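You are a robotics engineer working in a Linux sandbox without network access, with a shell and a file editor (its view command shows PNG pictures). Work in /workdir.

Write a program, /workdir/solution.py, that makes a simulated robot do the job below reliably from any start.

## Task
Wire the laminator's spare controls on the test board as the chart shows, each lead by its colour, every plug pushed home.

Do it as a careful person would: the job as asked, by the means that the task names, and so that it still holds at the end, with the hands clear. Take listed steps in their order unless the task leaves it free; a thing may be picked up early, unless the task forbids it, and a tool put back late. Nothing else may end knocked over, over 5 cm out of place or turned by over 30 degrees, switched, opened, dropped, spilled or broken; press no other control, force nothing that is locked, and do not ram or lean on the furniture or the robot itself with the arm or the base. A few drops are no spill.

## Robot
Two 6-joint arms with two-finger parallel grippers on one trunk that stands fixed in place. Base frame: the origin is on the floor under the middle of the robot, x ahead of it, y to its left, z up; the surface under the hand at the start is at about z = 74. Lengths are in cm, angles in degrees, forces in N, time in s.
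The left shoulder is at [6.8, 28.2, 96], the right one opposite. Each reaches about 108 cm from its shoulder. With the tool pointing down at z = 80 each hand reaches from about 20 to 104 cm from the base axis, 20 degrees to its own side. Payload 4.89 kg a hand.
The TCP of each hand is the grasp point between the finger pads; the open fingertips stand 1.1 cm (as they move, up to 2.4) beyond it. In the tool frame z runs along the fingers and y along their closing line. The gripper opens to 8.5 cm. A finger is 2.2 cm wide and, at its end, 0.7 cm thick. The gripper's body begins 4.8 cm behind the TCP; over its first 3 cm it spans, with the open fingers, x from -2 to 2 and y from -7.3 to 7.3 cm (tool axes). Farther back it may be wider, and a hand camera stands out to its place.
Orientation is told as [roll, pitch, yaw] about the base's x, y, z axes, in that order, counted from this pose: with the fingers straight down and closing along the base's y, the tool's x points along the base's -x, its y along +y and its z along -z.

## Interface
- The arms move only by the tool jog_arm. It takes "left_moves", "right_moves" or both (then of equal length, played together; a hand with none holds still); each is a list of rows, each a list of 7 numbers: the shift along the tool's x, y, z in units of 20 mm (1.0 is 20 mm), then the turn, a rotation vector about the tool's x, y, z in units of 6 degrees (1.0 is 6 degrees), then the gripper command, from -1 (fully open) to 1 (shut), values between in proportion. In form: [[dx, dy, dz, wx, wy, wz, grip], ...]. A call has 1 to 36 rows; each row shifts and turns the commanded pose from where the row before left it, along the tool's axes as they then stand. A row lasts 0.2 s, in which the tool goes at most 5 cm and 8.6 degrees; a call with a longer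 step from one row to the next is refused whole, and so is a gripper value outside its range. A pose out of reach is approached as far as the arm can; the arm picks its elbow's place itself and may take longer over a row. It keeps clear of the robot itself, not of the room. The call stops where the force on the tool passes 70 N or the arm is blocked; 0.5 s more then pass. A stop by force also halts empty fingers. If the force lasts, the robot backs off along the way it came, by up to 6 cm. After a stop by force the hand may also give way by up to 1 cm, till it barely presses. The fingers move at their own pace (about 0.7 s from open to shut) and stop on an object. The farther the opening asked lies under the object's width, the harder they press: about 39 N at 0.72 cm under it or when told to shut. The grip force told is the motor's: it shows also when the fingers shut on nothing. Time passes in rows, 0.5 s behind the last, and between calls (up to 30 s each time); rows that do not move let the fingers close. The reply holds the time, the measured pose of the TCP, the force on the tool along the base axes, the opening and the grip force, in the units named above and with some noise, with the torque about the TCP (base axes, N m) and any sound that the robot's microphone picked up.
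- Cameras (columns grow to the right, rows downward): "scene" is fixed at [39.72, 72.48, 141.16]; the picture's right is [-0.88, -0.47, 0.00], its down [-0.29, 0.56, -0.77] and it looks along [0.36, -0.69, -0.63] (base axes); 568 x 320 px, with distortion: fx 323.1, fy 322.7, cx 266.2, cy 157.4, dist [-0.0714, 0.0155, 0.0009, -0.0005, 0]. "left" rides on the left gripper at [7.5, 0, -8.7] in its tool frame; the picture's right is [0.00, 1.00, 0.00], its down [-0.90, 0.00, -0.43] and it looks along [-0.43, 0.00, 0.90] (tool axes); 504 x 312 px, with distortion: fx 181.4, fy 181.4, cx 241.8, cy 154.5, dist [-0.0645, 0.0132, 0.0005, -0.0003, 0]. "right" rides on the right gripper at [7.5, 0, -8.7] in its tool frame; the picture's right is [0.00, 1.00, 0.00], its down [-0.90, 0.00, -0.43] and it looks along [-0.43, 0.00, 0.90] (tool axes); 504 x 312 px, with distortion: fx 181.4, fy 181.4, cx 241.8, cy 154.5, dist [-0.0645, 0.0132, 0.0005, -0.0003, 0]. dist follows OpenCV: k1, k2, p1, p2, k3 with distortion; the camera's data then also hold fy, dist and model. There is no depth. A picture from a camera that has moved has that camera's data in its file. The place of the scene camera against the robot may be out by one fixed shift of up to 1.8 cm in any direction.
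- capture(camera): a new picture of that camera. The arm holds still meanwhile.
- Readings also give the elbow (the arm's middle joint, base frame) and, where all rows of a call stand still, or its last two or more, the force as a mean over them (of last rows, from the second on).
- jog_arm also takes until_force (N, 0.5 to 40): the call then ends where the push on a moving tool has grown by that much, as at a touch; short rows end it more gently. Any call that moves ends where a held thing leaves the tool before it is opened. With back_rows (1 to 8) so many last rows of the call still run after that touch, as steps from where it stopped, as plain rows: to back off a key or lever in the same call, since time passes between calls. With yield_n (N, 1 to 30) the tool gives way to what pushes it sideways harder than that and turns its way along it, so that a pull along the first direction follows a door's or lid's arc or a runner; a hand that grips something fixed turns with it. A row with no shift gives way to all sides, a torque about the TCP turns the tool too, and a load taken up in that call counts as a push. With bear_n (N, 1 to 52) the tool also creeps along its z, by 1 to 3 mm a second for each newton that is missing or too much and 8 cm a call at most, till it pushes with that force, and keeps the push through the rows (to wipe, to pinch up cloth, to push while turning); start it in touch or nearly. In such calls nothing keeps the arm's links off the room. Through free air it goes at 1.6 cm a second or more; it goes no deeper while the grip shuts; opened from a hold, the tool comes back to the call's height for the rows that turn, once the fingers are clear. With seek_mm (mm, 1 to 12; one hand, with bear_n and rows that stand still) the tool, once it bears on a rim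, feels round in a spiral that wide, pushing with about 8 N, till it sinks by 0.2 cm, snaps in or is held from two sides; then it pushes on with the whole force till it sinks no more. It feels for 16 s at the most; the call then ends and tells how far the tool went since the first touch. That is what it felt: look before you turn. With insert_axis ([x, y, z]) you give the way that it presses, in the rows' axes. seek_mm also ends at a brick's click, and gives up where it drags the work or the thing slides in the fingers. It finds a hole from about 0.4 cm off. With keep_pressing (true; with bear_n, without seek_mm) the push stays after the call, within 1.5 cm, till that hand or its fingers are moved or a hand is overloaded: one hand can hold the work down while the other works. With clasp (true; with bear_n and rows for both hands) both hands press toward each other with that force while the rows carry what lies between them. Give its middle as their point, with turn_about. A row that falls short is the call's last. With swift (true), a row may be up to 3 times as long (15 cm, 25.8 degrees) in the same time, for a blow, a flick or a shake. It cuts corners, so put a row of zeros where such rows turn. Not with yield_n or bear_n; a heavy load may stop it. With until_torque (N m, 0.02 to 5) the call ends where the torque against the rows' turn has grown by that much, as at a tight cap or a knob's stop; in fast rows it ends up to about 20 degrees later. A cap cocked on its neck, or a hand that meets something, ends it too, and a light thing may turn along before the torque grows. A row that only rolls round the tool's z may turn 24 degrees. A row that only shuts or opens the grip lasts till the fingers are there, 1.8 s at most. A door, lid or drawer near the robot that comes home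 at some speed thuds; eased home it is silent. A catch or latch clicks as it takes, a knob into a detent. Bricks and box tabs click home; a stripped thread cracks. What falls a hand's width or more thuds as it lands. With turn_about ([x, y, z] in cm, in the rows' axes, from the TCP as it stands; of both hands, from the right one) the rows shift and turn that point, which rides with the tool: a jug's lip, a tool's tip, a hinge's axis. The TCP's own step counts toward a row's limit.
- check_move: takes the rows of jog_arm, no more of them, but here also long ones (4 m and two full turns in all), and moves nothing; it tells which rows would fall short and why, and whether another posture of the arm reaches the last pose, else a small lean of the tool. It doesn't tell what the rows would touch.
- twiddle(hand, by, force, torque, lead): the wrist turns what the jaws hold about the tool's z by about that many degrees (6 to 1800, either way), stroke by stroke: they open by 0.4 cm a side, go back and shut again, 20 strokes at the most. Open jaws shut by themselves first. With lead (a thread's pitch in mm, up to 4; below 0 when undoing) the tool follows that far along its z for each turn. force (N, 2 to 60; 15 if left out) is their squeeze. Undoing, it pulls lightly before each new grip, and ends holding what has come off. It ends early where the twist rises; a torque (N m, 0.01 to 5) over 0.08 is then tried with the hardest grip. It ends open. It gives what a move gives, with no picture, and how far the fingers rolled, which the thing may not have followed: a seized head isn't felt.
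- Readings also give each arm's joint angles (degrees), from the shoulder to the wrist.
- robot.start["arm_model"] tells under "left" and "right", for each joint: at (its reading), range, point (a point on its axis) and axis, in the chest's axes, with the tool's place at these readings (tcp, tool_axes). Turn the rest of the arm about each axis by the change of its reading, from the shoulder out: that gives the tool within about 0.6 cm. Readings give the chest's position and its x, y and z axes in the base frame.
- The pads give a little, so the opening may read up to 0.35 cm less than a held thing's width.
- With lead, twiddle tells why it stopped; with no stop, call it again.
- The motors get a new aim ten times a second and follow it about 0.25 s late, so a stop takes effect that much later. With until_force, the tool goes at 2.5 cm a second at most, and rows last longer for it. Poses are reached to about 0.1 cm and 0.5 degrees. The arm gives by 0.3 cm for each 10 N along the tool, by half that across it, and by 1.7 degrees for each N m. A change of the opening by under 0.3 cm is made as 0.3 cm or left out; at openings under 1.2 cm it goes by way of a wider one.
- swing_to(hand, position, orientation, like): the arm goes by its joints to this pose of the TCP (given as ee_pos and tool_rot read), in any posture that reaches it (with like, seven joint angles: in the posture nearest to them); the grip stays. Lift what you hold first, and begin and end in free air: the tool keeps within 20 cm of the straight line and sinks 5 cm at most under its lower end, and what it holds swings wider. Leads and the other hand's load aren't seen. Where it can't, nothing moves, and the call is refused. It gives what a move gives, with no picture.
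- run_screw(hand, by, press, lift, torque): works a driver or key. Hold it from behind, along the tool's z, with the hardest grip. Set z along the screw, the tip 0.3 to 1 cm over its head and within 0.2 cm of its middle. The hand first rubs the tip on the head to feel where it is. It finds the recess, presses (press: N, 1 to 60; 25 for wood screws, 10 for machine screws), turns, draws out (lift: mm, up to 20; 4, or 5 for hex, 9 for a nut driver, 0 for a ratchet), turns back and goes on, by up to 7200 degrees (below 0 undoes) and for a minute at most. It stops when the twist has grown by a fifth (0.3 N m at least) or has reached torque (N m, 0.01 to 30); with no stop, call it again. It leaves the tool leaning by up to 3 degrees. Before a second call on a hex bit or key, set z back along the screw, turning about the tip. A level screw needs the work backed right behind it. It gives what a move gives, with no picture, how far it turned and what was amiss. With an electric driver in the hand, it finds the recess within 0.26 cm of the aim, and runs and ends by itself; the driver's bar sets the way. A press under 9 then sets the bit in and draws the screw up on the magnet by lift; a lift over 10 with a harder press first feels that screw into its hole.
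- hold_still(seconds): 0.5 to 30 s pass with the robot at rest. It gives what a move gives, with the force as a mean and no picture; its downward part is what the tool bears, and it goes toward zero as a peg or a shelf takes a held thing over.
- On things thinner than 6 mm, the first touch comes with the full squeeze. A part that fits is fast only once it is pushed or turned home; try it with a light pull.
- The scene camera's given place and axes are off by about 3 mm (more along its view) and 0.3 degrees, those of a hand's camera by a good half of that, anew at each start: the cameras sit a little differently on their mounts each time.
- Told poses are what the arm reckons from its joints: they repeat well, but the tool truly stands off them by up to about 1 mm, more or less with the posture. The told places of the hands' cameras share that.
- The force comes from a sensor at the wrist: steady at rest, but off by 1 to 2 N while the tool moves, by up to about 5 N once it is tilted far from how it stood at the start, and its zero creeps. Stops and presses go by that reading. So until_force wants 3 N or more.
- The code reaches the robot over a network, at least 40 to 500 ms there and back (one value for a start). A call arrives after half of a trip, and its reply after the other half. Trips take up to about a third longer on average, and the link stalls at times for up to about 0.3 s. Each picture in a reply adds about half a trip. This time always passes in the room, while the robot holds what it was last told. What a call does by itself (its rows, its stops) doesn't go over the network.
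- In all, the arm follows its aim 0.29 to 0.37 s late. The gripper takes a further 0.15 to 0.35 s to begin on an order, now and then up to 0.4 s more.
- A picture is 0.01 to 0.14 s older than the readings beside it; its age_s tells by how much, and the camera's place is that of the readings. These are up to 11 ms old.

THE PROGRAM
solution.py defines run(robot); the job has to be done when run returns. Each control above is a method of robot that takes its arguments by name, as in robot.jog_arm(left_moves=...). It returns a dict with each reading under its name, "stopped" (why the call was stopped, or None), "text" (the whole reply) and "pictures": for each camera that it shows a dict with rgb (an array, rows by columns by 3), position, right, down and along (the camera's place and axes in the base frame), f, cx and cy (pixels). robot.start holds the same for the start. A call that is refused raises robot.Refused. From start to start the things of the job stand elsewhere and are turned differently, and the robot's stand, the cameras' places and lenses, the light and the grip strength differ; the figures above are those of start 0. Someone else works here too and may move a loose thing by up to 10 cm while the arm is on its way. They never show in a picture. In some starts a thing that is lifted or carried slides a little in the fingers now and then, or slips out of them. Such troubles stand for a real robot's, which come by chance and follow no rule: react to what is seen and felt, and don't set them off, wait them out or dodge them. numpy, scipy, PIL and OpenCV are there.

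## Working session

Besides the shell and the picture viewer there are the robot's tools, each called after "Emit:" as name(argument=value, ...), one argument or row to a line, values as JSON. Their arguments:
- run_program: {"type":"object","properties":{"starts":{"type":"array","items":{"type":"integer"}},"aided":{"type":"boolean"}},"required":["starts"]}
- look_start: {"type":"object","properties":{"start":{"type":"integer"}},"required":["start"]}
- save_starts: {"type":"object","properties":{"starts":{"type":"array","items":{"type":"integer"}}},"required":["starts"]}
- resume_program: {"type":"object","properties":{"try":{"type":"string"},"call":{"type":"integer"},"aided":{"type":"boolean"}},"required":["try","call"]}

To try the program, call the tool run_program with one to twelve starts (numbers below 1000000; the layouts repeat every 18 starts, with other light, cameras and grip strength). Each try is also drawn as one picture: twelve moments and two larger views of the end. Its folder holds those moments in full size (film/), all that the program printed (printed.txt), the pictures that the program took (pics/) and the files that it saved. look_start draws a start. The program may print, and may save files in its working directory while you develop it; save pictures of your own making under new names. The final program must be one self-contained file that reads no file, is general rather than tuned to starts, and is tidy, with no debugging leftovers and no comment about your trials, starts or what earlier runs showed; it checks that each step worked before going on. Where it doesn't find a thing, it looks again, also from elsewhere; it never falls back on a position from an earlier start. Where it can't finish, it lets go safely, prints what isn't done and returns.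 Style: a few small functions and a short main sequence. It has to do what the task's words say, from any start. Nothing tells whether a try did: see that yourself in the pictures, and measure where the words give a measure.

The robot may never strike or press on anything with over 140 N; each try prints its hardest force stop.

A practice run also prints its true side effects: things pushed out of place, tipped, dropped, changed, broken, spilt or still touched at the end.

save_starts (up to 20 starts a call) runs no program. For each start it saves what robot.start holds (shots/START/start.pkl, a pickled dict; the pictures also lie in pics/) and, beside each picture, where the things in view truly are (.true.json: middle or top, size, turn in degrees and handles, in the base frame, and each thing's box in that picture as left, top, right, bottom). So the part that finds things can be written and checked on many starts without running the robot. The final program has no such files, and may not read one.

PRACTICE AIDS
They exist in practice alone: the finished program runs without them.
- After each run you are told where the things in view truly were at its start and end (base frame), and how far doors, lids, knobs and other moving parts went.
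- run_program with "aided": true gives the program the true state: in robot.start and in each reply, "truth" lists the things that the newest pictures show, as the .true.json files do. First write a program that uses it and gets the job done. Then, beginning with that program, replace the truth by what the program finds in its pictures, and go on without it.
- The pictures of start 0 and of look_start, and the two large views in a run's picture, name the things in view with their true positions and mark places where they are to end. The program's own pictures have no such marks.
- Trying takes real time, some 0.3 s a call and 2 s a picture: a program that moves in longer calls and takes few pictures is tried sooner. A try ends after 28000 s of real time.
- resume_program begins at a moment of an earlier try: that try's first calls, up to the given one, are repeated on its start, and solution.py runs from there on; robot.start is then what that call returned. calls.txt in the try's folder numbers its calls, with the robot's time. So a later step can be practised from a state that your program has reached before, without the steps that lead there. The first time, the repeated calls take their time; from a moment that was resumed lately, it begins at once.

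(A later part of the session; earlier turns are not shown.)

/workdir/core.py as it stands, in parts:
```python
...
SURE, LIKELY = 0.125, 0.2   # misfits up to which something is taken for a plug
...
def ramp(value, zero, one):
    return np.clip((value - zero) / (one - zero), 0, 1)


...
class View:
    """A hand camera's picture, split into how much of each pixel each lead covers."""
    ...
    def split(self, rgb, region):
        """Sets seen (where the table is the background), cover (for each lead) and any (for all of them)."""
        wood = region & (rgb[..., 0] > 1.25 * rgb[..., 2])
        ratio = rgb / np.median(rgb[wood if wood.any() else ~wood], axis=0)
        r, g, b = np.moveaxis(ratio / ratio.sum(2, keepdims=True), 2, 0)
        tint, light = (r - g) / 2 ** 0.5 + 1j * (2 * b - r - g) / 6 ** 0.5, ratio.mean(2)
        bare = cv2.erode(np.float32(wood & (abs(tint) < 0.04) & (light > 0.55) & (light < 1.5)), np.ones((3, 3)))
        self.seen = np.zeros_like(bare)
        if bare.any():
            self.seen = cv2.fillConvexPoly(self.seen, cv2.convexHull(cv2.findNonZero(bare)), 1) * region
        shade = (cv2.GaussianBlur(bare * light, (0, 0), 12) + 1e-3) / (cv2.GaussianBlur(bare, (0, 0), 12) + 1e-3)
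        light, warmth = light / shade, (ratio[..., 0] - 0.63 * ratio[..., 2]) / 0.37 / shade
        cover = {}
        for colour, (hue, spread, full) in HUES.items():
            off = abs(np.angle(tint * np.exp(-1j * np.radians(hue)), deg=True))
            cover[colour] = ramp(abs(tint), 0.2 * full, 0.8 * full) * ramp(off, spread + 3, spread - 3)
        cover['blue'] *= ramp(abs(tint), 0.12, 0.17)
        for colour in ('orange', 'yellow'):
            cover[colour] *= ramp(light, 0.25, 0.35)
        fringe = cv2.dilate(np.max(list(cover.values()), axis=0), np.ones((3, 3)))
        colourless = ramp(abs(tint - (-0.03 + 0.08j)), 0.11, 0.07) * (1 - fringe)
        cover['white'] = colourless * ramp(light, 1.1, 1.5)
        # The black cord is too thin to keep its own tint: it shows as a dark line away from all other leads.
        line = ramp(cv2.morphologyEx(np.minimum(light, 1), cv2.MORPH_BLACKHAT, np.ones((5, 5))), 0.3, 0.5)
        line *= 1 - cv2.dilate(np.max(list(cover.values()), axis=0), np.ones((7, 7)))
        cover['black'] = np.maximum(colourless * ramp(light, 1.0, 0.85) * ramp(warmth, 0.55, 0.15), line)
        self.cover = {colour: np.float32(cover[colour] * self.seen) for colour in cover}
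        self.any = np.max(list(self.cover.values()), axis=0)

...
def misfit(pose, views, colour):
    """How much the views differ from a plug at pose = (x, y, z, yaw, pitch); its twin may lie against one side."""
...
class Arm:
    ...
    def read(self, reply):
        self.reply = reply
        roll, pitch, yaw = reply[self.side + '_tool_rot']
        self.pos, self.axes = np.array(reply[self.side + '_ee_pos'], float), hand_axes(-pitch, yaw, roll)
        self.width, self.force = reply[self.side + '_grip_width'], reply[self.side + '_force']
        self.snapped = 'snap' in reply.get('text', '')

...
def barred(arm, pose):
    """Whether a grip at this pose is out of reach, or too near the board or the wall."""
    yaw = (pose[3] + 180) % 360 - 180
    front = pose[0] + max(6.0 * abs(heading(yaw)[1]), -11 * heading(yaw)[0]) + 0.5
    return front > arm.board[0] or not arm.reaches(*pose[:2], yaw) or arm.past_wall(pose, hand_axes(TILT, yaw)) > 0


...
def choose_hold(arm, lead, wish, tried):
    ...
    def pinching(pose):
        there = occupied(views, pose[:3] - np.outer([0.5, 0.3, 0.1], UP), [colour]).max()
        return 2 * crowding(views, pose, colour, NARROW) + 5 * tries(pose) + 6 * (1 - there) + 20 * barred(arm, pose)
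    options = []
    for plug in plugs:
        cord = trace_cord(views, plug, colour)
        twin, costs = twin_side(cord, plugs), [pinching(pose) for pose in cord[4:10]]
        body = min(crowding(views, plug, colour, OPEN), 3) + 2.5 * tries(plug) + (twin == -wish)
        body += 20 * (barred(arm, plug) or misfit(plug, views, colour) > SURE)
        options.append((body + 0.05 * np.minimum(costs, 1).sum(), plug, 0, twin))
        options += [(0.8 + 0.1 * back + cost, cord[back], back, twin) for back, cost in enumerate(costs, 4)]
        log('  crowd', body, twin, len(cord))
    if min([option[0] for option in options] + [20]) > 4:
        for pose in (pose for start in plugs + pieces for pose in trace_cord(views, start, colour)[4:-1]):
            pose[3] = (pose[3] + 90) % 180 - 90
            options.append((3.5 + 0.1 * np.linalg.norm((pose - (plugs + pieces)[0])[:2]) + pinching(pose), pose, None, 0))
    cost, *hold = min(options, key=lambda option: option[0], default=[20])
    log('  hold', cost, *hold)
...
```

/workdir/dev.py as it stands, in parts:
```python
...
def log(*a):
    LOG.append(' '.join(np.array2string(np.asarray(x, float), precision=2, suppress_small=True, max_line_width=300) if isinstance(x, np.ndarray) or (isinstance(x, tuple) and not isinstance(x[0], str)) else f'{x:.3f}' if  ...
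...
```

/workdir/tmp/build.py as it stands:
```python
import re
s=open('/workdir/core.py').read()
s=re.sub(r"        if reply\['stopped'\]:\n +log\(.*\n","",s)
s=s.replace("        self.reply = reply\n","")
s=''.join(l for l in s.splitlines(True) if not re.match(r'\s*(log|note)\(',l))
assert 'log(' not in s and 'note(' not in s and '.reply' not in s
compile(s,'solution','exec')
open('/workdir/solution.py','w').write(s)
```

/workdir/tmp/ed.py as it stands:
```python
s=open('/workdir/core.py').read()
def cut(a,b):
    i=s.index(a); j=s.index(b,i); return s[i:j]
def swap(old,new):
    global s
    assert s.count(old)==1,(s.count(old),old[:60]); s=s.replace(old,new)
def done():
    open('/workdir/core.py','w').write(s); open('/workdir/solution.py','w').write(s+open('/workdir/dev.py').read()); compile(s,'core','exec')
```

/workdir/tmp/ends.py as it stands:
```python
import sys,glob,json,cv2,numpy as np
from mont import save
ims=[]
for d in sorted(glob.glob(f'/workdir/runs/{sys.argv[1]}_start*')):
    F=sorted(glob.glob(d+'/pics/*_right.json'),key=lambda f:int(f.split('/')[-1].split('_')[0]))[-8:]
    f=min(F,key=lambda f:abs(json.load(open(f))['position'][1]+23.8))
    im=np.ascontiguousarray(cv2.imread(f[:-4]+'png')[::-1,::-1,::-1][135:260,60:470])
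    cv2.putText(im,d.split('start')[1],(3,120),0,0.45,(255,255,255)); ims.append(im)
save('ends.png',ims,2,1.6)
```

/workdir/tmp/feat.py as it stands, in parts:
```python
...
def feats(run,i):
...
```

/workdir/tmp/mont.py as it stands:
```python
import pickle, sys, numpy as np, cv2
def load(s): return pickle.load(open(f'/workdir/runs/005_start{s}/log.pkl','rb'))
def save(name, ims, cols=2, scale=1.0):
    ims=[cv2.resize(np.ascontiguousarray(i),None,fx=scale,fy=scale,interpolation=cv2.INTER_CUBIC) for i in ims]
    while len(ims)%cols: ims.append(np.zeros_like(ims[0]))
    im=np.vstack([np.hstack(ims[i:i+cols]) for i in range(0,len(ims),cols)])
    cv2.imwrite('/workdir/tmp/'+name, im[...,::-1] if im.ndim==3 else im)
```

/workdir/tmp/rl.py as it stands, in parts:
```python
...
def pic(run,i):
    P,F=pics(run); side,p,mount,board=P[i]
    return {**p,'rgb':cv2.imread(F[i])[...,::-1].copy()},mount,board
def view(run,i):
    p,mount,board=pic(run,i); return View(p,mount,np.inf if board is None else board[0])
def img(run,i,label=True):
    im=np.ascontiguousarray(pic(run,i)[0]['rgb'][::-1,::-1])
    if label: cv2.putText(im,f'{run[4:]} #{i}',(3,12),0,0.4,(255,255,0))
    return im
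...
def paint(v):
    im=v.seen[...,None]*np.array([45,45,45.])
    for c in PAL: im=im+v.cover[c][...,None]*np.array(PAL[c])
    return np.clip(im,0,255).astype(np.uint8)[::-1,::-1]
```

View /workdir/tmp/ends.png

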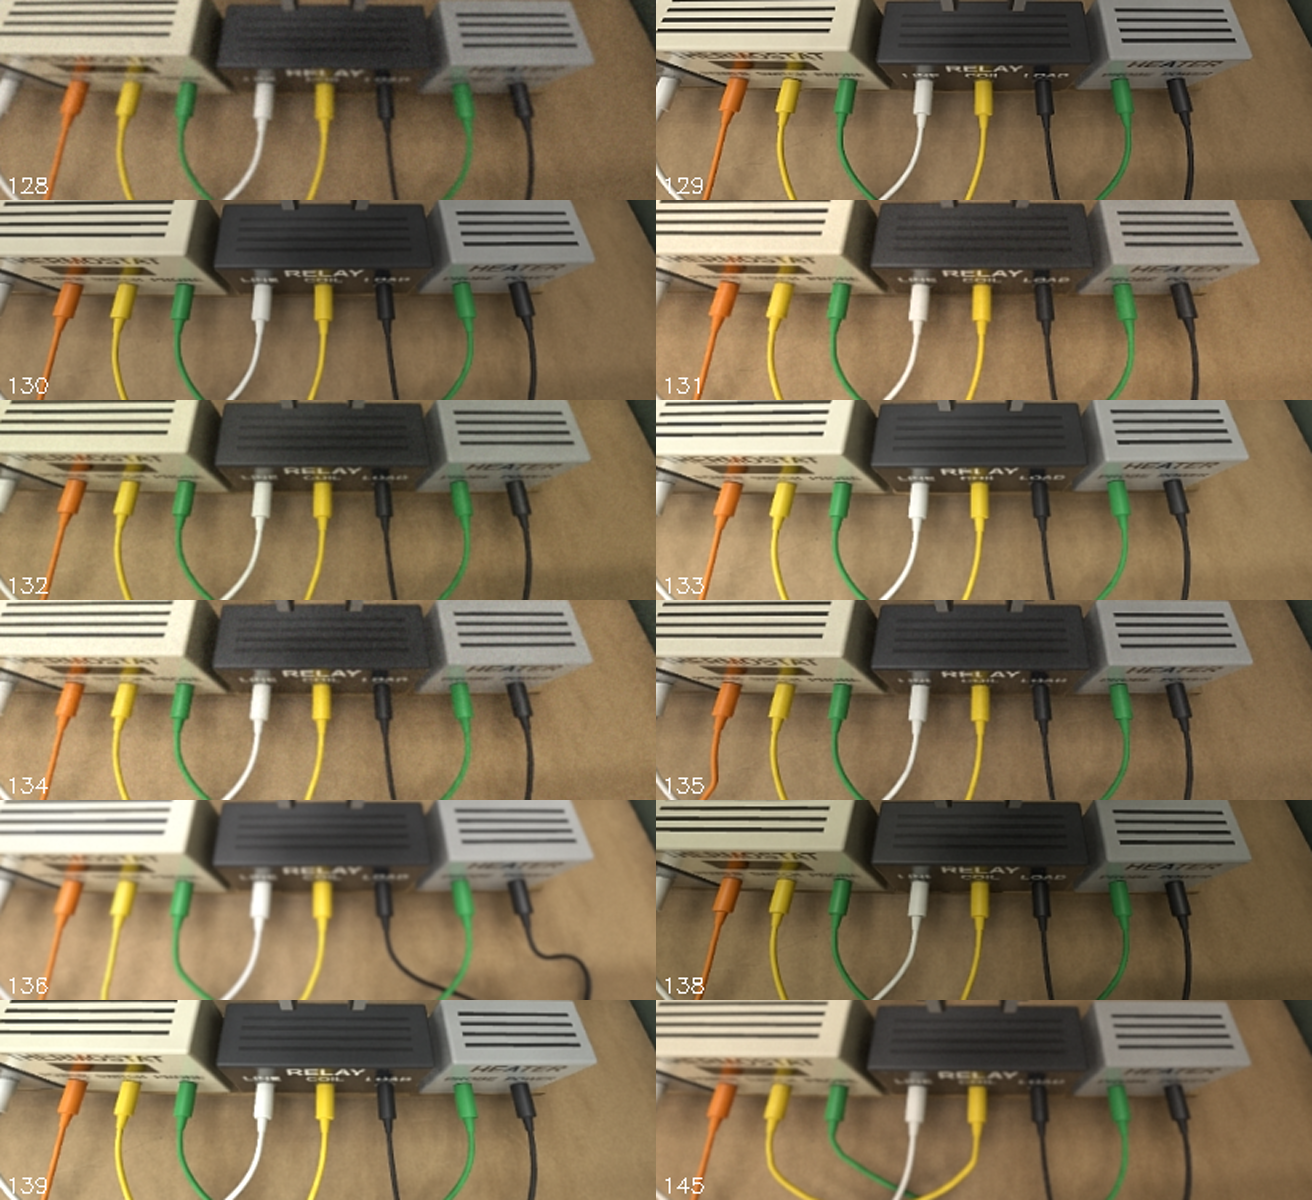

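```bash
cd /workdir && awk '/^yellow \[/{c++} /^white \[/{c=0} c>=1' runs/034_start136/log.txt | grep -v -E 'pic|stop' | awk '/cand/{if(p)next;p=1;print;next}{p=0;print}' | grep -E 'cand|plug|^yel|hold' | cut -c1-100; cd tmp; python - <<'EOF'
from rl import *
run='034_start136'
ims=[]
for i in (92,93):
    ims+=[img(run,i)[110:270,70:434],paint(view(run,i))[110:270,70:434]]
save('v136.png',ims,2,1.5)
EOF
```

```text
yellow ['thermostat switch', 'relay coil'] 685.900
  cand yellow [79.6  -7.58 74.34 -7.71  3.35] 0.124
  hold 0.300 [79.6  -7.58 74.34 -7.71  3.35] 0 1
  plug [79.52 -7.61 74.7  -7.81  2.44] 0.046 0.000
yellow ['thermostat switch'] 745.500
  cand yellow [80.14 -4.35 74.43 52.62  3.21] 0.147
  hold 3.927 [79.26 -4.89 74.7  65.    0.  ] None 0
yellow ['thermostat switch'] 797.100
  cand yellow [80.17 -4.39 74.28 53.45  1.85] 0.162
  hold 5.712 [ 75.25 -10.68  74.7   50.45   0.  ] 8 -1
yellow ['thermostat switch'] 863.400
  cand yellow [ 77.4  -10.21  74.38  29.13   0.32] 0.142
  hold 5.298 [ 69.09 -13.6   74.7   32.     0.  ] None 0
yellow ['thermostat switch'] 925.000
  cand yellow [ 74.86 -11.26  74.72  43.66  -1.85] 0.136
  hold 1.994 [ 68.32 -17.43  74.7   46.66   0.  ] 9 -1
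yellow ['thermostat switch'] 989.000
  cand yellow [ 72.11 -13.19  74.79  38.08  -3.64] 0.128
  hold 0.300 [ 72.15 -13.27  74.9   34.77  -0.89] 0 -1
  plug [ 72.2  -13.03  74.73  38.62  -4.48] 0.059 0.000
  cand orange [77.86 19.85 74.62  9.13  0.91] 0.035
```

View /workdir/tmp/v136.png

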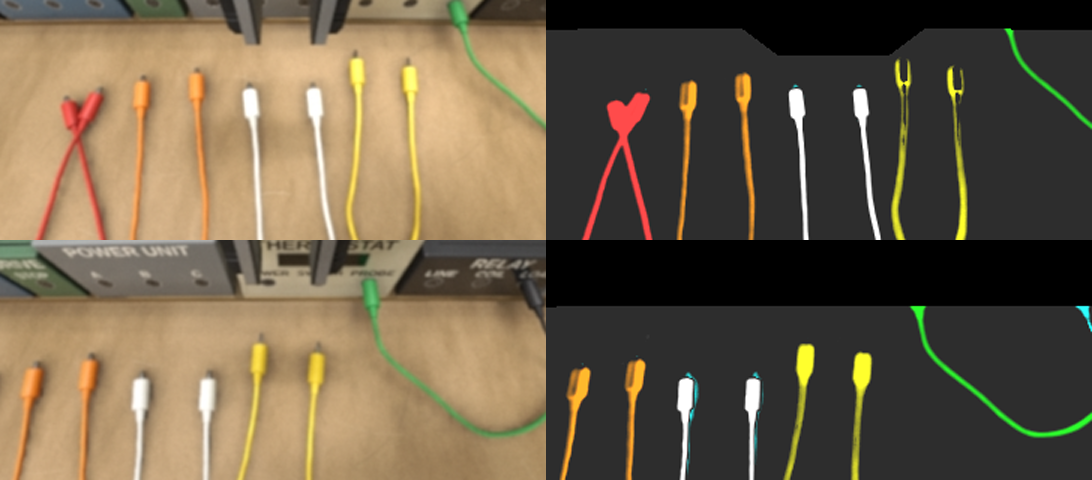

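```bash
cd /workdir/tmp; python - <<'EOF'
from feat import *
v,rgb,tint,light,warmth,luma=feats('034_start136',92)
f=lambda a:a[::-1,::-1]
for name,r,cs in (('yellow',int(110+72/1.5),range(int(70+348/1.5),int(70+368/1.5),2)),('orange',int(110+88/1.5),range(int(70+189/1.5),int(70+206/1.5),2))):
    for c in cs: print(name,f(rgb)[r,c],'tint %.2f %4.0f light %.2f'%(abs(f(tint)[r,c]),np.angle(f(tint)[r,c],deg=True),f(light)[r,c]))
import re,os
worst={}
for run in sorted(r for r in os.listdir('/workdir/runs') if r[:3] in('016','023','031','034')):
    L=open(f'/workdir/runs/{run}/log.txt').read()
    for c,m in re.findall(r"\n(\w+) \['.*\n(?: +pic.*\n){3}  cand .*\] (\S+)",L): worst.setdefault(c,{}).setdefault(run,[]).append(float(m))
for c in worst: print(c,sorted(((round(float(np.median(v)),3),k[:3]+k[9:]) for k,v in worst[c].items()),reverse=True)[:4])
EOF
```

```text
yellow [179. 148.  85.] tint 0.06  -90 light 0.77
yellow [243. 219.  91.] tint 0.13 -100 light 1.01
yellow [256. 255. 112.] tint 0.11 -115 light 1.15
yellow [255. 255. 126.] tint 0.09 -123 light 1.19
yellow [256. 253. 113.] tint 0.11 -115 light 1.15
yellow [235. 207. 101.] tint 0.09 -100 light 1.00
yellow [209. 176. 121.] tint 0.01 -110 light 0.95
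orange [231. 164.  96.] tint 0.08  -62 light 0.99
orange [256. 180.  90.] tint 0.12  -69 light 1.05
orange [256. 184.  99.] tint 0.10  -68 light 1.09
orange [255. 162.  75.] tint 0.16  -63 light 0.98
orange [220. 127.  51.] tint 0.21  -60 light 0.78
orange [157. 102.  60.] tint 0.11  -54 light 0.65
black [(0.088, '02382'), (0.062, '031125'), (0.059, '023107'), (0.058, '023106')]
green [(0.016, '034145'), (0.015, '034136'), (0.015, '034134'), (0.015, '01662')]
yellow [(0.139, '034136'), (0.096, '031120'), (0.08, '031110'), (0.07, '01655')]
white [(0.033, '034139'), (0.029, '031121'), (0.028, '034138'), (0.026, '034145')]
orange [(0.054, '034133'), (0.042, '034139'), (0.042, '01655'), (0.038, '034136')]
red [(0.014, '034135'), (0.014, '02382'), (0.013, '034145'), (0.013, '034136')]
purple [(0.017, '034139'), (0.017, '023111'), (0.017, '01656'), (0.016, '034135')]
blue [(0.013, '034139'), (0.013, '034136'), (0.013, '034135'), (0.013, '034132')]
```

```bash
cd /workdir/tmp && cat > e12.py <<'EOF'
from ed import *
swap("""            cover[colour] *= ramp(light, 0.25, 0.35)
""","""            cover[colour] *= ramp(light, 0.25, 0.35)
        overexposed = ramp(rgb.max(2), 240, 250)
        cover['yellow'] = np.maximum(cover['yellow'], overexposed * ramp(tint.imag, -0.04, -0.08) * (tint.real < 0.01))
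""")
swap("        body += 20 * (barred(arm, plug) or misfit(plug, views, colour) > SURE)\n",
     "        body += 3 * (misfit(plug, views, colour) > SURE) + 20 * barred(arm, plug)\n")
done()
EOF
python e12.py; cp ../core.py core_v12.py; cat > cmp12.py <<'EOF'
from rl import *
import re, os, core_v11 as old, core as new
from multiprocessing import Pool
old.log=lambda *a:None
def one(run):
    L=open(f'/workdir/runs/{run}/log.txt').read(); out=[]
    for c,i,p in re.findall(r"\n(yellow|orange|white) \['.*\n +pic (\d+)\n(?: +pic.*\n){2}  cand \w+ \[(.*)\] \S+",L):
        pose=np.array(p.split(),float); P=[pic(run,k) for k in range(int(i),int(i)+3)]
        a,b=[M.misfit(pose,[M.View(p,m,b[0]) for p,m,b in P],c) for M in (old,new)]
        out.append((run[9:],c,round(float(a),3),round(float(b),3)))
    return out
if __name__=='__main__':
    R=sum(Pool(2).map(one,sorted(r for r in os.listdir('/workdir/runs') if r[:3] in('031','034'))),[])
    print(len(R),[r for r in R if abs(r[2]-r[3])>0.004]); print(sorted(R,key=lambda r:-r[3])[:6])
EOF
python cmp12.py; python build.py; cp ../solution.py final_v12.py; cd ..; python -m pyflakes solution.py 2>&1 | head; awk 'length>132' solution.py | wc -l; grep -n -i -E 'open\(|pickle|truth|log\b|trial|start [0-9]' solution.py; sed -n '/^def choose_hold/,/^def make_room/p' solution.py
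```

```text
183 [('110', 'yellow', 0.071, 0.028), ('110', 'yellow', 0.092, 0.026), ('119', 'yellow', 0.029, 0.024), ('119', 'yellow', 0.045, 0.033), ('120', 'yellow', 0.069, 0.03), ('120', 'yellow', 0.123, 0.028), ('121', 'yellow', 0.043, 0.02), ('121', 'yellow', 0.079, 0.028), ('131', 'yellow', 0.03, 0.021), ('131', 'yellow', 0.049, 0.028), ('132', 'yellow', 0.035, 0.022), ('132', 'yellow', 0.034, 0.024), ('133', 'yellow', 0.035, 0.025), ('133', 'yellow', 0.074, 0.033), ('134', 'yellow', 0.036, 0.031), ('134', 'yellow', 0.066, 0.043), ('135', 'yellow', 0.029, 0.024), ('136', 'yellow', 0.125, 0.039), ('136', 'yellow', 0.147, 0.048), ('136', 'yellow', 0.162, 0.067), ('136', 'yellow', 0.143, 0.064), ('136', 'yellow', 0.136, 0.032), ('136', 'yellow', 0.129, 0.027), ('139', 'yellow', 0.066, 0.025)]
[('127', 'yellow', 0.088, 0.088), ('127', 'yellow', 0.086, 0.086), ('127', 'yellow', 0.086, 0.086), ('127', 'yellow', 0.084, 0.084), ('133', 'orange', 0.084, 0.084), ('127', 'yellow', 0.076, 0.076)]
python3.13: No module named pyflakes
0
def choose_hold(arm, lead, wish, tried):
    """The best place to take a lead: its pose, how far behind a plug it is (None if too far) and that plug's twin side.

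    A plug's body is best, and most of all one with its twin on the side wish, if that is given.
    """
    colour, views, plugs, pieces = lead

    def tries(pose):
        return sum(np.linalg.norm((pose - other)[:2]) < 1.2 for other in tried)

    def pinching(pose):
        there = occupied(views, pose[:3] - np.outer([0.5, 0.3, 0.1], UP), [colour]).max()
        return 2 * crowding(views, pose, colour, NARROW) + 5 * tries(pose) + 6 * (1 - there) + 20 * barred(arm, pose)
    options = []
    for plug in plugs:
        cord = trace_cord(views, plug, colour)
        twin, costs = twin_side(cord, plugs), [pinching(pose) for pose in cord[4:10]]
        body = min(crowding(views, plug, colour, OPEN), 3) + 2.5 * tries(plug) + (twin == -wish)
        body += 3 * (misfit(plug, views, colour) > SURE) + 20 * barred(arm, plug)
        options.append((body + 0.05 * np.minimum(costs, 1).sum(), plug, 0, twin))
        options += [(0.8 + 0.1 * back + cost, cord[back], back, twin) for back, cost in enumerate(costs, 4)]
    if min([option[0] for option in options] + [20]) > 4:
        for pose in (pose for start in plugs + pieces for pose in trace_cord(views, start, colour)[4:-1]):
            pose[3] = (pose[3] + 90) % 180 - 90
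            options.append((3.5 + 0.1 * np.linalg.norm((pose - (plugs + pieces)[0])[:2]) + pinching(pose), pose, None, 0))
    cost, *hold = min(options, key=lambda option: option[0], default=[20])
    return hold if cost < 20 else None


def pick_up(arm, lead, wish, tried):
    """Takes a lead at or near a plug and gives (held, tilt, twin side), or draws a piece of its cord into the open."""
    hold = choose_hold(arm, lead, wish, tried)
    if not hold:
        return None
    pose, back, twin = hold
    tried.append(pose)
    grip = grasp(arm, pose, lead.colour, 1 + 0.5 * len(tried)) if back == 0 else pinch(arm, pose, back or 0)
    if grip and back is None:
        away = (pose - (lead.plugs + lead.pieces)[0])[:2]
        x, y = pose[:2] + 5 * away / np.linalg.norm(away)
        put_down(arm, np.array([np.clip(x, arm.board[0] - 20, arm.board[0] - 9), y, *pose[2:]]), *grip)
    elif grip:
        return *grip, twin


def make_room(arm, colour):
```

Emit:
run_program(
  starts=[152,153,154,155,156,157,158,159,160,161,162,163],
)

```text
start 152: the program ran to its end; ended at 1387 s after 688 calls; force stops 0; side effects: none; picture: runs/035_start152/film.png
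truly, at the start (base frame, cm): blue lead middle [65.7, 30.9, 74.3]; blue plug middle [76.5, 31.2, 74.7], turned -104.0 degrees; blue plug middle [75.2, 25.7, 74.7], turned -104.0 degrees; purple lead middle [69.3, 45.2, 74.3]; purple plug middle [80.0, 44.8, 74.7], turned -107.0 degrees; purple plug middle [78.3, 39.5, 74.7], turned -107.0 degrees; red lead middle [68.3, 7.7, 74.3]; red plug middle [78.8, 7.9, 74.7], turned -104.0 degrees; red plug middle [77.4, 2.5, 74.7], turned -104.0 degrees; orange lead middle [72.0, 21.7, 74.3]; orange plug middle [82.2, 23.8, 74.7], turned -94.0 degrees; orange plug middle [81.9, 18.2, 74.7], turned -94.0 degrees; white lead middle [63.2, -8.6, 74.3]; white plug middle [73.2, -12.0, 74.7], turned -123.0 degrees; white plug middle [70.1, -16.8, 74.7], turned -126.0 degrees; yellow lead middle [71.2, -5.2, 74.3]
truly, at the end (base frame, cm): blue lead middle [75.7, 38.4, 76.1]; blue plug middle [85.9, 41.7, 78.0], turned -90.0 degrees; blue plug middle [85.9, 35.3, 78.0], turned -90.0 degrees; purple lead middle [75.9, 24.9, 76.1]; purple plug middle [85.8, 30.5, 78.0], turned -90.0 degrees; purple plug middle [85.8, 19.3, 78.0], turned -90.0 degrees; red lead middle [76.0, 19.3, 76.0]; red plug middle [85.6, 25.7, 78.0], turned -90.0 degrees; red plug middle [85.6, 13.0, 78.0], turned -90.0 degrees; orange lead middle [75.9, 2.5, 76.1]; orange plug middle [85.6, 8.2, 78.0], turned -90.0 degrees; orange plug middle [85.6, -3.0, 78.0], turned -90.0 degrees; white lead middle [77.3, -7.8, 76.4]; white plug middle [85.6, 3.4, 78.0], turned -90.0 degrees; white plug middle [85.6, -19.0, 78.0], turned -91.0 degrees; yellow lead middle [76.4, -15.8, 76.0]

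start 153: the program ran to its end; ended at 2147 s after 943 calls; force stops 0; side effects: none; picture: runs/035_start153/film.png
truly, at the start (base frame, cm): blue lead middle [67.7, 33.0, 74.4]; blue plug middle [78.2, 31.4, 74.7], turned -112.0 degrees; blue plug middle [76.4, 26.8, 74.7], turned -111.0 degrees; purple lead middle [67.3, 39.7, 74.4]; purple plug middle [77.0, 44.1, 74.7], turned -81.0 degrees; purple plug middle [77.9, 38.5, 74.7], turned -81.0 degrees; red lead middle [69.1, 10.8, 74.4]; red plug middle [79.5, 8.7, 74.7], turned -117.0 degrees; red plug middle [76.7, 3.8, 74.7], turned -116.0 degrees; orange lead middle [67.8, 10.9, 74.5]; orange plug middle [74.2, 18.8, 74.7], turned -55.0 degrees; orange plug middle [76.8, 15.9, 74.7], turned -51.0 degrees; white lead middle [69.3, -10.5, 74.3]; white plug middle [79.5, -13.1, 74.7], turned -119.0 degrees; white plug middle [76.8, -18.0, 74.7], turned -120.0 degrees; yellow lead middle [63.7, -0.3, 74.3]
truly, at the end (base frame, cm): blue lead middle [75.7, 38.5, 76.0]; blue plug middle [85.8, 41.7, 78.0], turned -90.0 degrees; blue plug middle [85.8, 35.3, 78.0], turned -90.0 degrees; purple lead middle [76.5, 25.1, 76.6]; purple plug middle [85.8, 30.5, 78.0], turned 88.0 degrees; purple plug middle [85.8, 19.4, 78.0], turned -90.0 degrees; red lead middle [76.1, 19.5, 75.9]; red plug middle [85.6, 25.7, 78.0], turned -90.0 degrees; red plug middle [85.6, 13.0, 78.0], turned -90.0 degrees; orange lead middle [76.1, 2.3, 76.1]; orange plug middle [85.6, 8.2, 77.9], turned -90.0 degrees; orange plug middle [85.6, -3.0, 78.0], turned -90.0 degrees; white lead middle [77.3, -7.8, 76.4]; white plug middle [85.6, 3.4, 78.0], turned -90.0 degrees; white plug middle [85.6, -18.9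, 77.9], turned -91.0 degrees; yellow lead middle [76.4, -15.8, 76.1]

start 154: the program ran to its end; ended at 1558 s after 718 calls; force stops 0; side effects: none; picture: runs/035_start154/film.png
truly, at the start (base frame, cm): blue lead middle [70.0, 31.5, 74.3]; blue plug middle [80.6, 33.0, 74.7], turned -97.0 degrees; blue plug middle [79.9, 27.5, 74.7], turned -97.0 degrees; purple lead middle [61.4, 38.0, 74.2]; purple plug middle [71.0, 42.8, 74.7], turned -78.0 degrees; purple plug middle [72.1, 37.4, 74.7], turned -78.0 degrees; red lead middle [66.5, 4.8, 74.6]; red plug middle [74.6, 9.9, 74.8], turned 132.0 degrees; red plug middle [76.6, 5.8, 74.7], turned 90.0 degrees; orange lead middle [68.3, 15.5, 74.3]; orange plug middle [77.8, 19.9, 74.7], turned -81.0 degrees; orange plug middle [78.7, 14.3, 74.7], turned -81.0 degrees; white lead middle [59.8, -17.8, 74.1]; white plug middle [68.2, -11.5, 74.7], turned -69.0 degrees; white plug middle [70.3, -16.7, 74.7], turned -69.0 degrees; yellow lead middle [69.9, -3.6, 74.3]
truly, at the end (base frame, cm): blue lead middle [75.7, 38.4, 76.1]; blue plug middle [85.9, 41.7, 78.0], turned -90.0 degrees; blue plug middle [85.9, 35.3, 78.0], turned -90.0 degrees; purple lead middle [75.9, 24.8, 76.2]; purple plug middle [85.9, 30.5, 78.0], turned -90.0 degrees; purple plug middle [85.8, 19.3, 78.0], turned -90.0 degrees; red lead middle [76.2, 19.4, 76.4]; red plug middle [85.6, 13.0, 78.1], turned 89.0 degrees; red plug middle [85.6, 25.7, 78.0], turned 90.0 degrees; orange lead middle [75.9, 2.5, 76.1]; orange plug middle [85.6, 8.2, 78.0], turned -90.0 degrees; orange plug middle [85.6, -3.0, 78.0], turned -90.0 degrees; white lead middle [77.3, -7.8, 76.4]; white plug middle [85.6, 3.4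, 78.0], turned -90.0 degrees; white plug middle [85.6, -19.0, 78.0], turned -90.0 degrees; yellow lead middle [76.4, -15.8, 76.0]

start 155: the program ran to its end; ended at 1446 s after 715 calls; force stops 0; side effects: none; picture: runs/035_start155/film.png
truly, at the start (base frame, cm): blue lead middle [66.5, 27.4, 74.3]; blue plug middle [77.0, 29.5, 74.7], turned -94.0 degrees; blue plug middle [76.6, 23.9, 74.7], turned -94.0 degrees; purple lead middle [64.3, 37.9, 74.3]; purple plug middle [73.8, 42.8, 74.7], turned -78.0 degrees; purple plug middle [75.0, 37.4, 74.7], turned -78.0 degrees; red lead middle [66.2, 9.4, 74.4]; red plug middle [76.6, 8.8, 74.7], turned -106.0 degrees; red plug middle [75.2, 4.1, 74.7], turned -107.0 degrees; orange lead middle [64.7, 16.2, 74.3]; orange plug middle [74.9, 19.5, 74.7], turned -87.0 degrees; orange plug middle [74.5, 14.5, 74.7], turned -80.0 degrees; white lead middle [63.9, -13.2, 74.3]; white plug middle [74.4, -12.7, 74.7], turned -103.0 degrees; white plug middle [73.1, -18.2, 74.7], turned -103.0 degrees; yellow lead middle [71.5, -8.8, 74.3]
truly, at the end (base frame, cm): blue lead middle [75.7, 38.5, 76.1]; blue plug middle [85.8, 41.7, 78.0], turned -90.0 degrees; blue plug middle [85.8, 35.3, 78.0], turned -90.0 degrees; purple lead middle [75.9, 24.9, 76.1]; purple plug middle [85.8, 30.5, 78.0], turned -90.0 degrees; purple plug middle [85.8, 19.4, 78.0], turned -90.0 degrees; red lead middle [76.0, 19.4, 76.0]; red plug middle [85.6, 25.7, 77.9], turned -90.0 degrees; red plug middle [85.6, 13.0, 78.0], turned -90.0 degrees; orange lead middle [75.9, 2.6, 76.0]; orange plug middle [85.6, 8.2, 78.0], turned -91.0 degrees; orange plug middle [85.6, -3.0, 78.0], turned -90.0 degrees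; white lead middle [77.3, -7.8, 76.3]; white plug middle [85.6, 3.4, 78.0], turned -90.0 degrees; white plug middle [85.6, -18.9, 78.0], turned -91.0 degrees; yellow lead middle [76.5, -14.9, 76.1]

start 156: the program ran to its end; ended at 1519 s after 713 calls; force stops 0; side effects: none; picture: runs/035_start156/film.png
truly, at the start (base frame, cm): blue lead middle [72.4, 35.4, 74.3]; blue plug middle [82.4, 31.3, 74.7], turned -127.0 degrees; blue plug middle [79.0, 26.8, 74.7], turned -127.0 degrees; purple lead middle [63.4, 39.0, 74.3]; purple plug middle [74.0, 40.4, 74.7], turned -98.0 degrees; purple plug middle [73.3, 35.0, 74.7], turned -96.0 degrees; red lead middle [70.1, 8.2, 74.6]; red plug middle [80.5, 9.7, 74.7], turned -94.0 degrees; red plug middle [79.9, 4.3, 74.7], turned -100.0 degrees; orange lead middle [69.9, 11.5, 74.3]; orange plug middle [77.3, 18.8, 74.7], turned -61.0 degrees; orange plug middle [80.2, 14.1, 74.7], turned -62.0 degrees; white lead middle [64.9, -18.9, 74.3]; white plug middle [73.6, -12.8, 74.7], turned -70.0 degrees; white plug middle [75.4, -18.1, 74.7], turned -70.0 degrees; yellow lead middle [69.9, 1.7, 74.5]
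truly, at the end (base frame, cm): blue lead middle [75.7, 38.4, 76.0]; blue plug middle [85.8, 41.7, 78.0], turned -90.0 degrees; blue plug middle [85.8, 35.3, 78.0], turned -90.0 degrees; purple lead middle [75.9, 24.9, 76.1]; purple plug middle [85.8, 30.5, 78.0], turned -90.0 degrees; purple plug middle [85.8, 19.4, 78.0], turned -90.0 degrees; red lead middle [76.0, 19.3, 76.0]; red plug middle [85.6, 25.7, 78.0], turned -90.0 degrees; red plug middle [85.6, 13.0, 78.0], turned -90.0 degrees; orange lead middle [75.9, 2.6, 76.0]; orange plug middle [85.6, 8.2, 78.0], turned -90.0 degrees; orange plug middle [85.6, -3.0, 78.0], turned -90.0 degrees; white lead middle [77.3, -7.8, 76.4]; white plug middle [85.6, 3.4, 78.0], turned -90.0 degrees; white plug middle [85.6, -18.9, 78.0], turned -91.0 degrees; yellow lead middle [76.4, -15.8, 76.1]

start 157: the program ran to its end; ended at 1386 s after 688 calls; force stops 0; side effects: none; picture: runs/035_start157/film.png
truly, at the start (base frame, cm): blue lead middle [62.8, 26.8, 74.3]; blue plug middle [73.2, 29.8, 74.7], turned -89.0 degrees; blue plug middle [73.3, 24.2, 74.7], turned -89.0 degrees; purple lead middle [71.7, 46.3, 74.3]; purple plug middle [82.2, 44.7, 74.7], turned -114.0 degrees; purple plug middle [80.0, 39.6, 74.7], turned -114.0 degrees; red lead middle [70.6, -0.2, 74.4]; red plug middle [77.8, 7.5, 74.7], turned -59.0 degrees; red plug middle [80.7, 2.7, 74.7], turned -58.0 degrees; orange lead middle [69.5, 15.3, 74.3]; orange plug middle [79.5, 18.5, 74.7], turned -88.0 degrees; orange plug middle [79.7, 12.9, 74.7], turned -88.0 degrees; white lead middle [64.3, -17.2, 74.3]; white plug middle [74.0, -13.1, 74.7], turned -82.0 degrees; white plug middle [74.7, -18.6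, 74.7], turned -82.0 degrees; yellow lead middle [69.2, -4.9, 74.4]
truly, at the end (base frame, cm): blue lead middle [75.7, 38.4, 76.1]; blue plug middle [85.9, 41.7, 78.0], turned -90.0 degrees; blue plug middle [85.9, 35.3, 78.0], turned -90.0 degrees; purple lead middle [75.9, 24.9, 76.1]; purple plug middle [85.9, 30.5, 78.0], turned -90.0 degrees; purple plug middle [85.9, 19.3, 78.0], turned -90.0 degrees; red lead middle [76.0, 19.2, 76.0]; red plug middle [85.6, 25.7, 78.0], turned -90.0 degrees; red plug middle [85.6, 13.0, 78.0], turned -90.0 degrees; orange lead middle [75.9, 2.5, 76.1]; orange plug middle [85.6, 8.2, 78.0], turned -90.0 degrees; orange plug middle [85.6, -3.0, 78.0], turned -90.0 degrees; white lead middle [77.3, -7.9, 76.4]; white plug middle [85.6, 3.4, 78.0], turned -90.0 degrees; white plug middle [85.6, -19.0, 78.0], turned -91.0 degrees; yellow lead middle [76.4, -15.8, 76.1]

start 158: the program ran to its end; ended at 1667 s after 710 calls; force stops 0; side effects: none; picture: runs/035_start158/film.png
truly, at the start (base frame, cm): blue lead middle [61.5, 24.8, 74.2]; blue plug middle [70.5, 30.6, 74.7], turned -72.0 degrees; blue plug middle [72.2, 25.3, 74.7], turned -72.0 degrees; purple lead middle [69.3, 36.9, 74.3]; purple plug middle [78.1, 42.9, 74.7], turned -71.0 degrees; purple plug middle [80.0, 37.6, 74.7], turned -71.0 degrees; red lead middle [71.9, 6.8, 74.3]; red plug middle [82.1, 9.7, 74.7], turned -90.0 degrees; red plug middle [81.8, 4.1, 74.7], turned -89.0 degrees; orange lead middle [64.0, 7.6, 74.4]; orange plug middle [73.9, 11.1, 74.7], turned -84.0 degrees; orange plug middle [74.2, 5.9, 74.7], turned -86.0 degrees; white lead middle [65.5, -13.1, 74.3]; white plug middle [76.0, -14.1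, 74.7], turned -111.0 degrees; white plug middle [74.0, -19.3, 74.7], turned -111.0 degrees; yellow lead middle [71.3, -4.1, 74.3]
truly, at the end (base frame, cm): blue lead middle [75.7, 38.4, 76.1]; blue plug middle [85.9, 41.7, 77.9], turned -90.0 degrees; blue plug middle [85.9, 35.3, 78.0], turned -90.0 degrees; purple lead middle [75.9, 24.9, 76.1]; purple plug middle [85.8, 30.5, 78.0], turned -90.0 degrees; purple plug middle [85.8, 19.3, 78.0], turned -90.0 degrees; red lead middle [76.0, 19.4, 76.0]; red plug middle [85.6, 25.7, 78.0], turned -90.0 degrees; red plug middle [85.6, 13.0, 78.0], turned -90.0 degrees; orange lead middle [75.9, 2.4, 76.0]; orange plug middle [85.6, 8.2, 78.0], turned -90.0 degrees; orange plug middle [85.6, -3.0, 77.9], turned -90.0 degrees; white lead middle [77.3, -7.8, 76.4]; white plug middle [85.6, 3.4, 78.0], turned -90.0 degrees; white plug middle [85.6, -19.0, 78.0], turned -91.0 degrees; yellow lead middle [76.4, -15.8, 76.0]

start 159: the program ran to its end; ended at 1412 s after 688 calls; force stops 0; side effects: none; picture: runs/035_start159/film.png
truly, at the start (base frame, cm): blue lead middle [61.4, 20.5, 74.2]; blue plug middle [71.5, 23.6, 74.7], turned -90.0 degrees; blue plug middle [72.0, 18.5, 74.7], turned -87.0 degrees; purple lead middle [59.8, 40.9, 74.2]; purple plug middle [70.4, 42.5, 74.7], turned -97.0 degrees; purple plug middle [69.8, 36.9, 74.7], turned -97.0 degrees; red lead middle [67.7, 3.5, 74.3]; red plug middle [76.4, 9.5, 74.7], turned -71.0 degrees; red plug middle [78.2, 4.2, 74.7], turned -71.0 degrees; orange lead middle [67.5, 19.5, 74.5]; orange plug middle [78.8, 21.4, 74.7], turned -92.0 degrees; orange plug middle [75.9, 14.2, 74.7], turned -100.0 degrees;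 white lead middle [62.9, -12.7, 74.3]; white plug middle [73.4, -11.2, 74.7], turned -97.0 degrees; white plug middle [72.6, -16.8, 74.7], turned -97.0 degrees; yellow lead middle [72.3, -5.0, 74.3]
truly, at the end (base frame, cm): blue lead middle [75.8, 37.7, 76.1]; blue plug middle [85.9, 41.7, 78.0], turned -90.0 degrees; blue plug middle [85.9, 35.3, 78.0], turned -90.0 degrees; purple lead middle [75.9, 24.8, 76.1]; purple plug middle [85.9, 30.5, 78.0], turned -90.0 degrees; purple plug middle [85.8, 19.3, 78.0], turned -90.0 degrees; red lead middle [76.0, 19.3, 76.0]; red plug middle [85.6, 25.7, 78.0], turned -90.0 degrees; red plug middle [85.6, 13.0, 78.0], turned -90.0 degrees; orange lead middle [75.9, 2.5, 76.1]; orange plug middle [85.6, 8.2, 78.0], turned -90.0 degrees; orange plug middle [85.6, -3.0, 78.0], turned -90.0 degrees; white lead middle [77.3, -7.8, 76.4]; white plug middle [85.6, 3.4, 78.0], turned -90.0 degrees; white plug middle [85.6, -19.0, 78.0], turned -90.0 degrees; yellow lead middle [76.4, -15.8, 76.0]

start 160: the program ran to its end; ended at 1470 s after 688 calls; force stops 0; side effects: none; picture: runs/035_start160/film.png
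truly, at the start (base frame, cm): blue lead middle [68.1, 31.7, 74.3]; blue plug middle [78.7, 30.1, 74.7], turned -113.0 degrees; blue plug middle [76.5, 25.0, 74.7], turned -114.0 degrees; purple lead middle [66.3, 40.9, 74.3]; purple plug middle [76.0, 45.5, 74.7], turned -79.0 degrees; purple plug middle [77.0, 40.0, 74.7], turned -79.0 degrees; red lead middle [67.9, 13.1, 74.6]; red plug middle [77.9, 10.2, 74.8], turned -124.0 degrees; red plug middle [75.1, 5.1, 74.7], turned -122.0 degrees; orange lead middle [68.0, 14.0, 74.3]; orange plug middle [75.6, 20.2, 74.7], turned -74.0 degrees; orange plug middle [79.2, 14.9, 74.7], turned -72.0 degrees; white lead middle [61.2, -9.8, 74.2]; white plug middle [70.4, -4.7, 74.7], turned -76.0 degrees; white plug middle [71.7, -10.1, 74.7], turned -76.0 degrees; yellow lead middle [72.6, -5.1, 74.3]
truly, at the end (base frame, cm): blue lead middle [75.7, 38.4, 76.1]; blue plug middle [85.9, 41.7, 78.0], turned -90.0 degrees; blue plug middle [85.9, 35.3, 78.0], turned -90.0 degrees; purple lead middle [75.9, 24.8, 76.1]; purple plug middle [85.9, 30.5, 78.0], turned -90.0 degrees; purple plug middle [85.9, 19.3, 78.0], turned -90.0 degrees; red lead middle [76.0, 19.4, 76.0]; red plug middle [85.6, 25.7, 78.0], turned -90.0 degrees; red plug middle [85.6, 13.0, 78.0], turned -90.0 degrees; orange lead middle [75.9, 2.5, 76.1]; orange plug middle [85.6, 8.2, 78.0], turned -90.0 degrees; orange plug middle [85.6, -3.0, 78.0], turned -90.0 degrees; white lead middle [77.3, -7.9, 76.4]; white plug middle [85.6, 3.4, 78.0], turned -90.0 degrees; white plug middle [85.6, -19.0, 78.0], turned -91.0 degrees; yellow lead middle [76.4, -15.8, 76.1]

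start 161: the program ran to its end; ended at 1442 s after 715 calls; force stops 0; side effects: none; picture: runs/035_start161/film.png
truly, at the start (base frame, cm): blue lead middle [70.7, 30.6, 74.3]; blue plug middle [81.4, 29.8, 74.7], turned -109.0 degrees; blue plug middle [79.6, 24.5, 74.7], turned -109.0 degrees; purple lead middle [69.7, 40.9, 74.3]; purple plug middle [79.6, 45.0, 74.7], turned -82.0 degrees; purple plug middle [80.3, 39.5, 74.7], turned -82.0 degrees; red lead middle [66.3, 4.3, 74.3]; red plug middle [76.1, 7.9, 74.7], turned -86.0 degrees; red plug middle [76.6, 2.3, 74.7], turned -86.0 degrees; orange lead middle [70.2, 18.5, 74.3]; orange plug middle [80.5, 20.0, 74.7], turned -97.0 degrees; orange plug middle [79.9, 14.5, 74.7], turned -97.0 degrees; white lead middle [64.3, -20.8, 74.3]; white plug middle [72.5, -14.2, 74.7], turned -66.0 degrees; white plug middle [74.8, -19.3, 74.7], turned -66.0 degrees; yellow lead middle [71.9, -9.2, 74.3]
truly, at the end (base frame, cm): blue lead middle [75.7, 38.5, 76.1]; blue plug middle [85.9, 41.7, 78.0], turned -90.0 degrees; blue plug middle [85.9, 35.3, 78.0], turned -90.0 degrees; purple lead middle [75.9, 24.9, 76.1]; purple plug middle [85.9, 30.5, 78.0], turned -90.0 degrees; purple plug middle [85.8, 19.3, 78.0], turned -90.0 degrees; red lead middle [76.0, 19.4, 76.0]; red plug middle [85.6, 25.7, 78.0], turned -90.0 degrees; red plug middle [85.6, 13.0, 78.0], turned -90.0 degrees; orange lead middle [75.9, 2.5, 76.1]; orange plug middle [85.6, 8.2, 78.0], turned -90.0 degrees; orange plug middle [85.6, -3.0, 78.0], turned -90.0 degrees; white lead middle [77.3, -7.8, 76.4]; white plug middle [85.6, 3.4, 78.0], turned -90.0 degrees; white plug middle [85.6, -19.0, 78.0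], turned -91.0 degrees; yellow lead middle [76.4, -15.9, 76.0]

start 162: the program ran to its end; ended at 1728 s after 734 calls; force stops 0; side effects: none; picture: runs/035_start162/film.png
truly, at the start (base frame, cm): blue lead middle [69.6, 33.0, 74.3]; blue plug middle [80.1, 30.6, 74.7], turned -118.0 degrees; blue plug middle [77.5, 25.7, 74.7], turned -118.0 degrees; purple lead middle [64.0, 43.4, 74.3]; purple plug middle [74.6, 43.5, 74.7], turned -104.0 degrees; purple plug middle [73.2, 38.0, 74.7], turned -104.0 degrees; red lead middle [67.4, 5.9, 74.3]; red plug middle [77.6, 8.2, 74.7], turned -93.0 degrees; red plug middle [77.3, 2.6, 74.7], turned -93.0 degrees; orange lead middle [71.5, 13.1, 74.3]; orange plug middle [81.1, 17.3, 74.7], turned -82.0 degrees; orange plug middle [81.9, 11.7, 74.7], turned -82.0 degrees; white lead middle [64.6, -9.2, 74.4]; white plug middle [74.7, -11.4, 74.7], turned -116.0 degrees; white plug middle [72.5, -16.5, 74.7], turned -120.0 degrees; yellow lead middle [65.6, -4.0, 74.4]
truly, at the end (base frame, cm): blue lead middle [75.7, 38.4, 76.1]; blue plug middle [85.9, 41.7, 77.9], turned -90.0 degrees; blue plug middle [85.9, 35.3, 78.0], turned -90.0 degrees; purple lead middle [75.9, 24.9, 76.1]; purple plug middle [85.8, 30.5, 78.0], turned -90.0 degrees; purple plug middle [85.8, 19.3, 78.0], turned -90.0 degrees; red lead middle [76.0, 19.4, 76.0]; red plug middle [85.6, 25.7, 78.0], turned -90.0 degrees; red plug middle [85.6, 13.0, 78.0], turned -90.0 degrees; orange lead middle [75.9, 2.5, 76.1]; orange plug middle [85.6, 8.2, 78.0], turned -90.0 degrees; orange plug middle [85.6, -3.0, 78.0], turned -90.0 degrees; white lead middle [77.3, -7.8, 76.4]; white plug middle [85.6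, 3.4, 78.0], turned -90.0 degrees; white plug middle [85.6, -19.0, 78.0], turned -91.0 degrees; yellow lead middle [76.4, -15.9, 76.0]

start 163: the program ran to its end; ended at 1833 s after 851 calls; force stops 0; side effects: none; picture: runs/035_start163/film.png
truly, at the start (base frame, cm): blue lead middle [70.4, 29.6, 74.3]; blue plug middle [81.0, 33.0, 74.7], turned -97.0 degrees; blue plug middle [80.3, 27.4, 74.7], turned -97.0 degrees; purple lead middle [61.9, 33.4, 74.3]; purple plug middle [70.8, 39.4, 74.7], turned -71.0 degrees; purple plug middle [72.6, 34.1, 74.7], turned -71.0 degrees; red lead middle [68.6, 7.0, 74.3]; red plug middle [78.6, 10.3, 74.7], turned -87.0 degrees; red plug middle [78.9, 4.7, 74.7], turned -87.0 degrees; orange lead middle [71.7, 15.8, 74.3]; orange plug middle [81.4, 19.5, 74.7], turned -84.0 degrees; orange plug middle [82.0, 14.0, 74.7], turned -84.0 degrees; white lead middle [72.5, -9.8, 74.3]; white plug middle [82.5, -13.5, 74.7], turned -124.0 degrees; white plug middle [79.1, -17.9, 74.7], turned -126.0 degrees; yellow lead middle [70.4, -0.3, 74.6]
truly, at the end (base frame, cm): blue lead middle [76.0, 36.7, 76.1]; blue plug middle [85.9, 41.7, 78.0], turned -90.0 degrees; blue plug middle [85.9, 35.3, 78.0], turned -90.0 degrees; purple lead middle [75.9, 24.9, 76.1]; purple plug middle [85.8, 30.5, 78.0], turned -90.0 degrees; purple plug middle [85.8, 19.3, 78.0], turned -90.0 degrees; red lead middle [76.0, 19.3, 76.0]; red plug middle [85.6, 25.7, 78.0], turned -90.0 degrees; red plug middle [85.6, 13.0, 78.0], turned -90.0 degrees; orange lead middle [75.9, 2.4, 76.1]; orange plug middle [85.6, 8.2, 78.0], turned -90.0 degrees; orange plug middle [85.6, -3.0, 78.0], turned -90.0 degrees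; white lead middle [77.2, -7.9, 77.0]; white plug middle [85.6, 3.3, 78.0], turned -90.0 degrees; white plug middle [85.6, -19.0, 78.0], turned -91.0 degrees; yellow lead middle [78.9, -16.0, 77.6]
```

```bash
cd /workdir/tmp && python ends.py 035; cd ..; cat runs/035_start*/printed.txt | wc -c; cmp solution.py tmp/final_v12.py && cmp solution.py runs/035_start163/solution.py && echo same
```

```text
0
same
```

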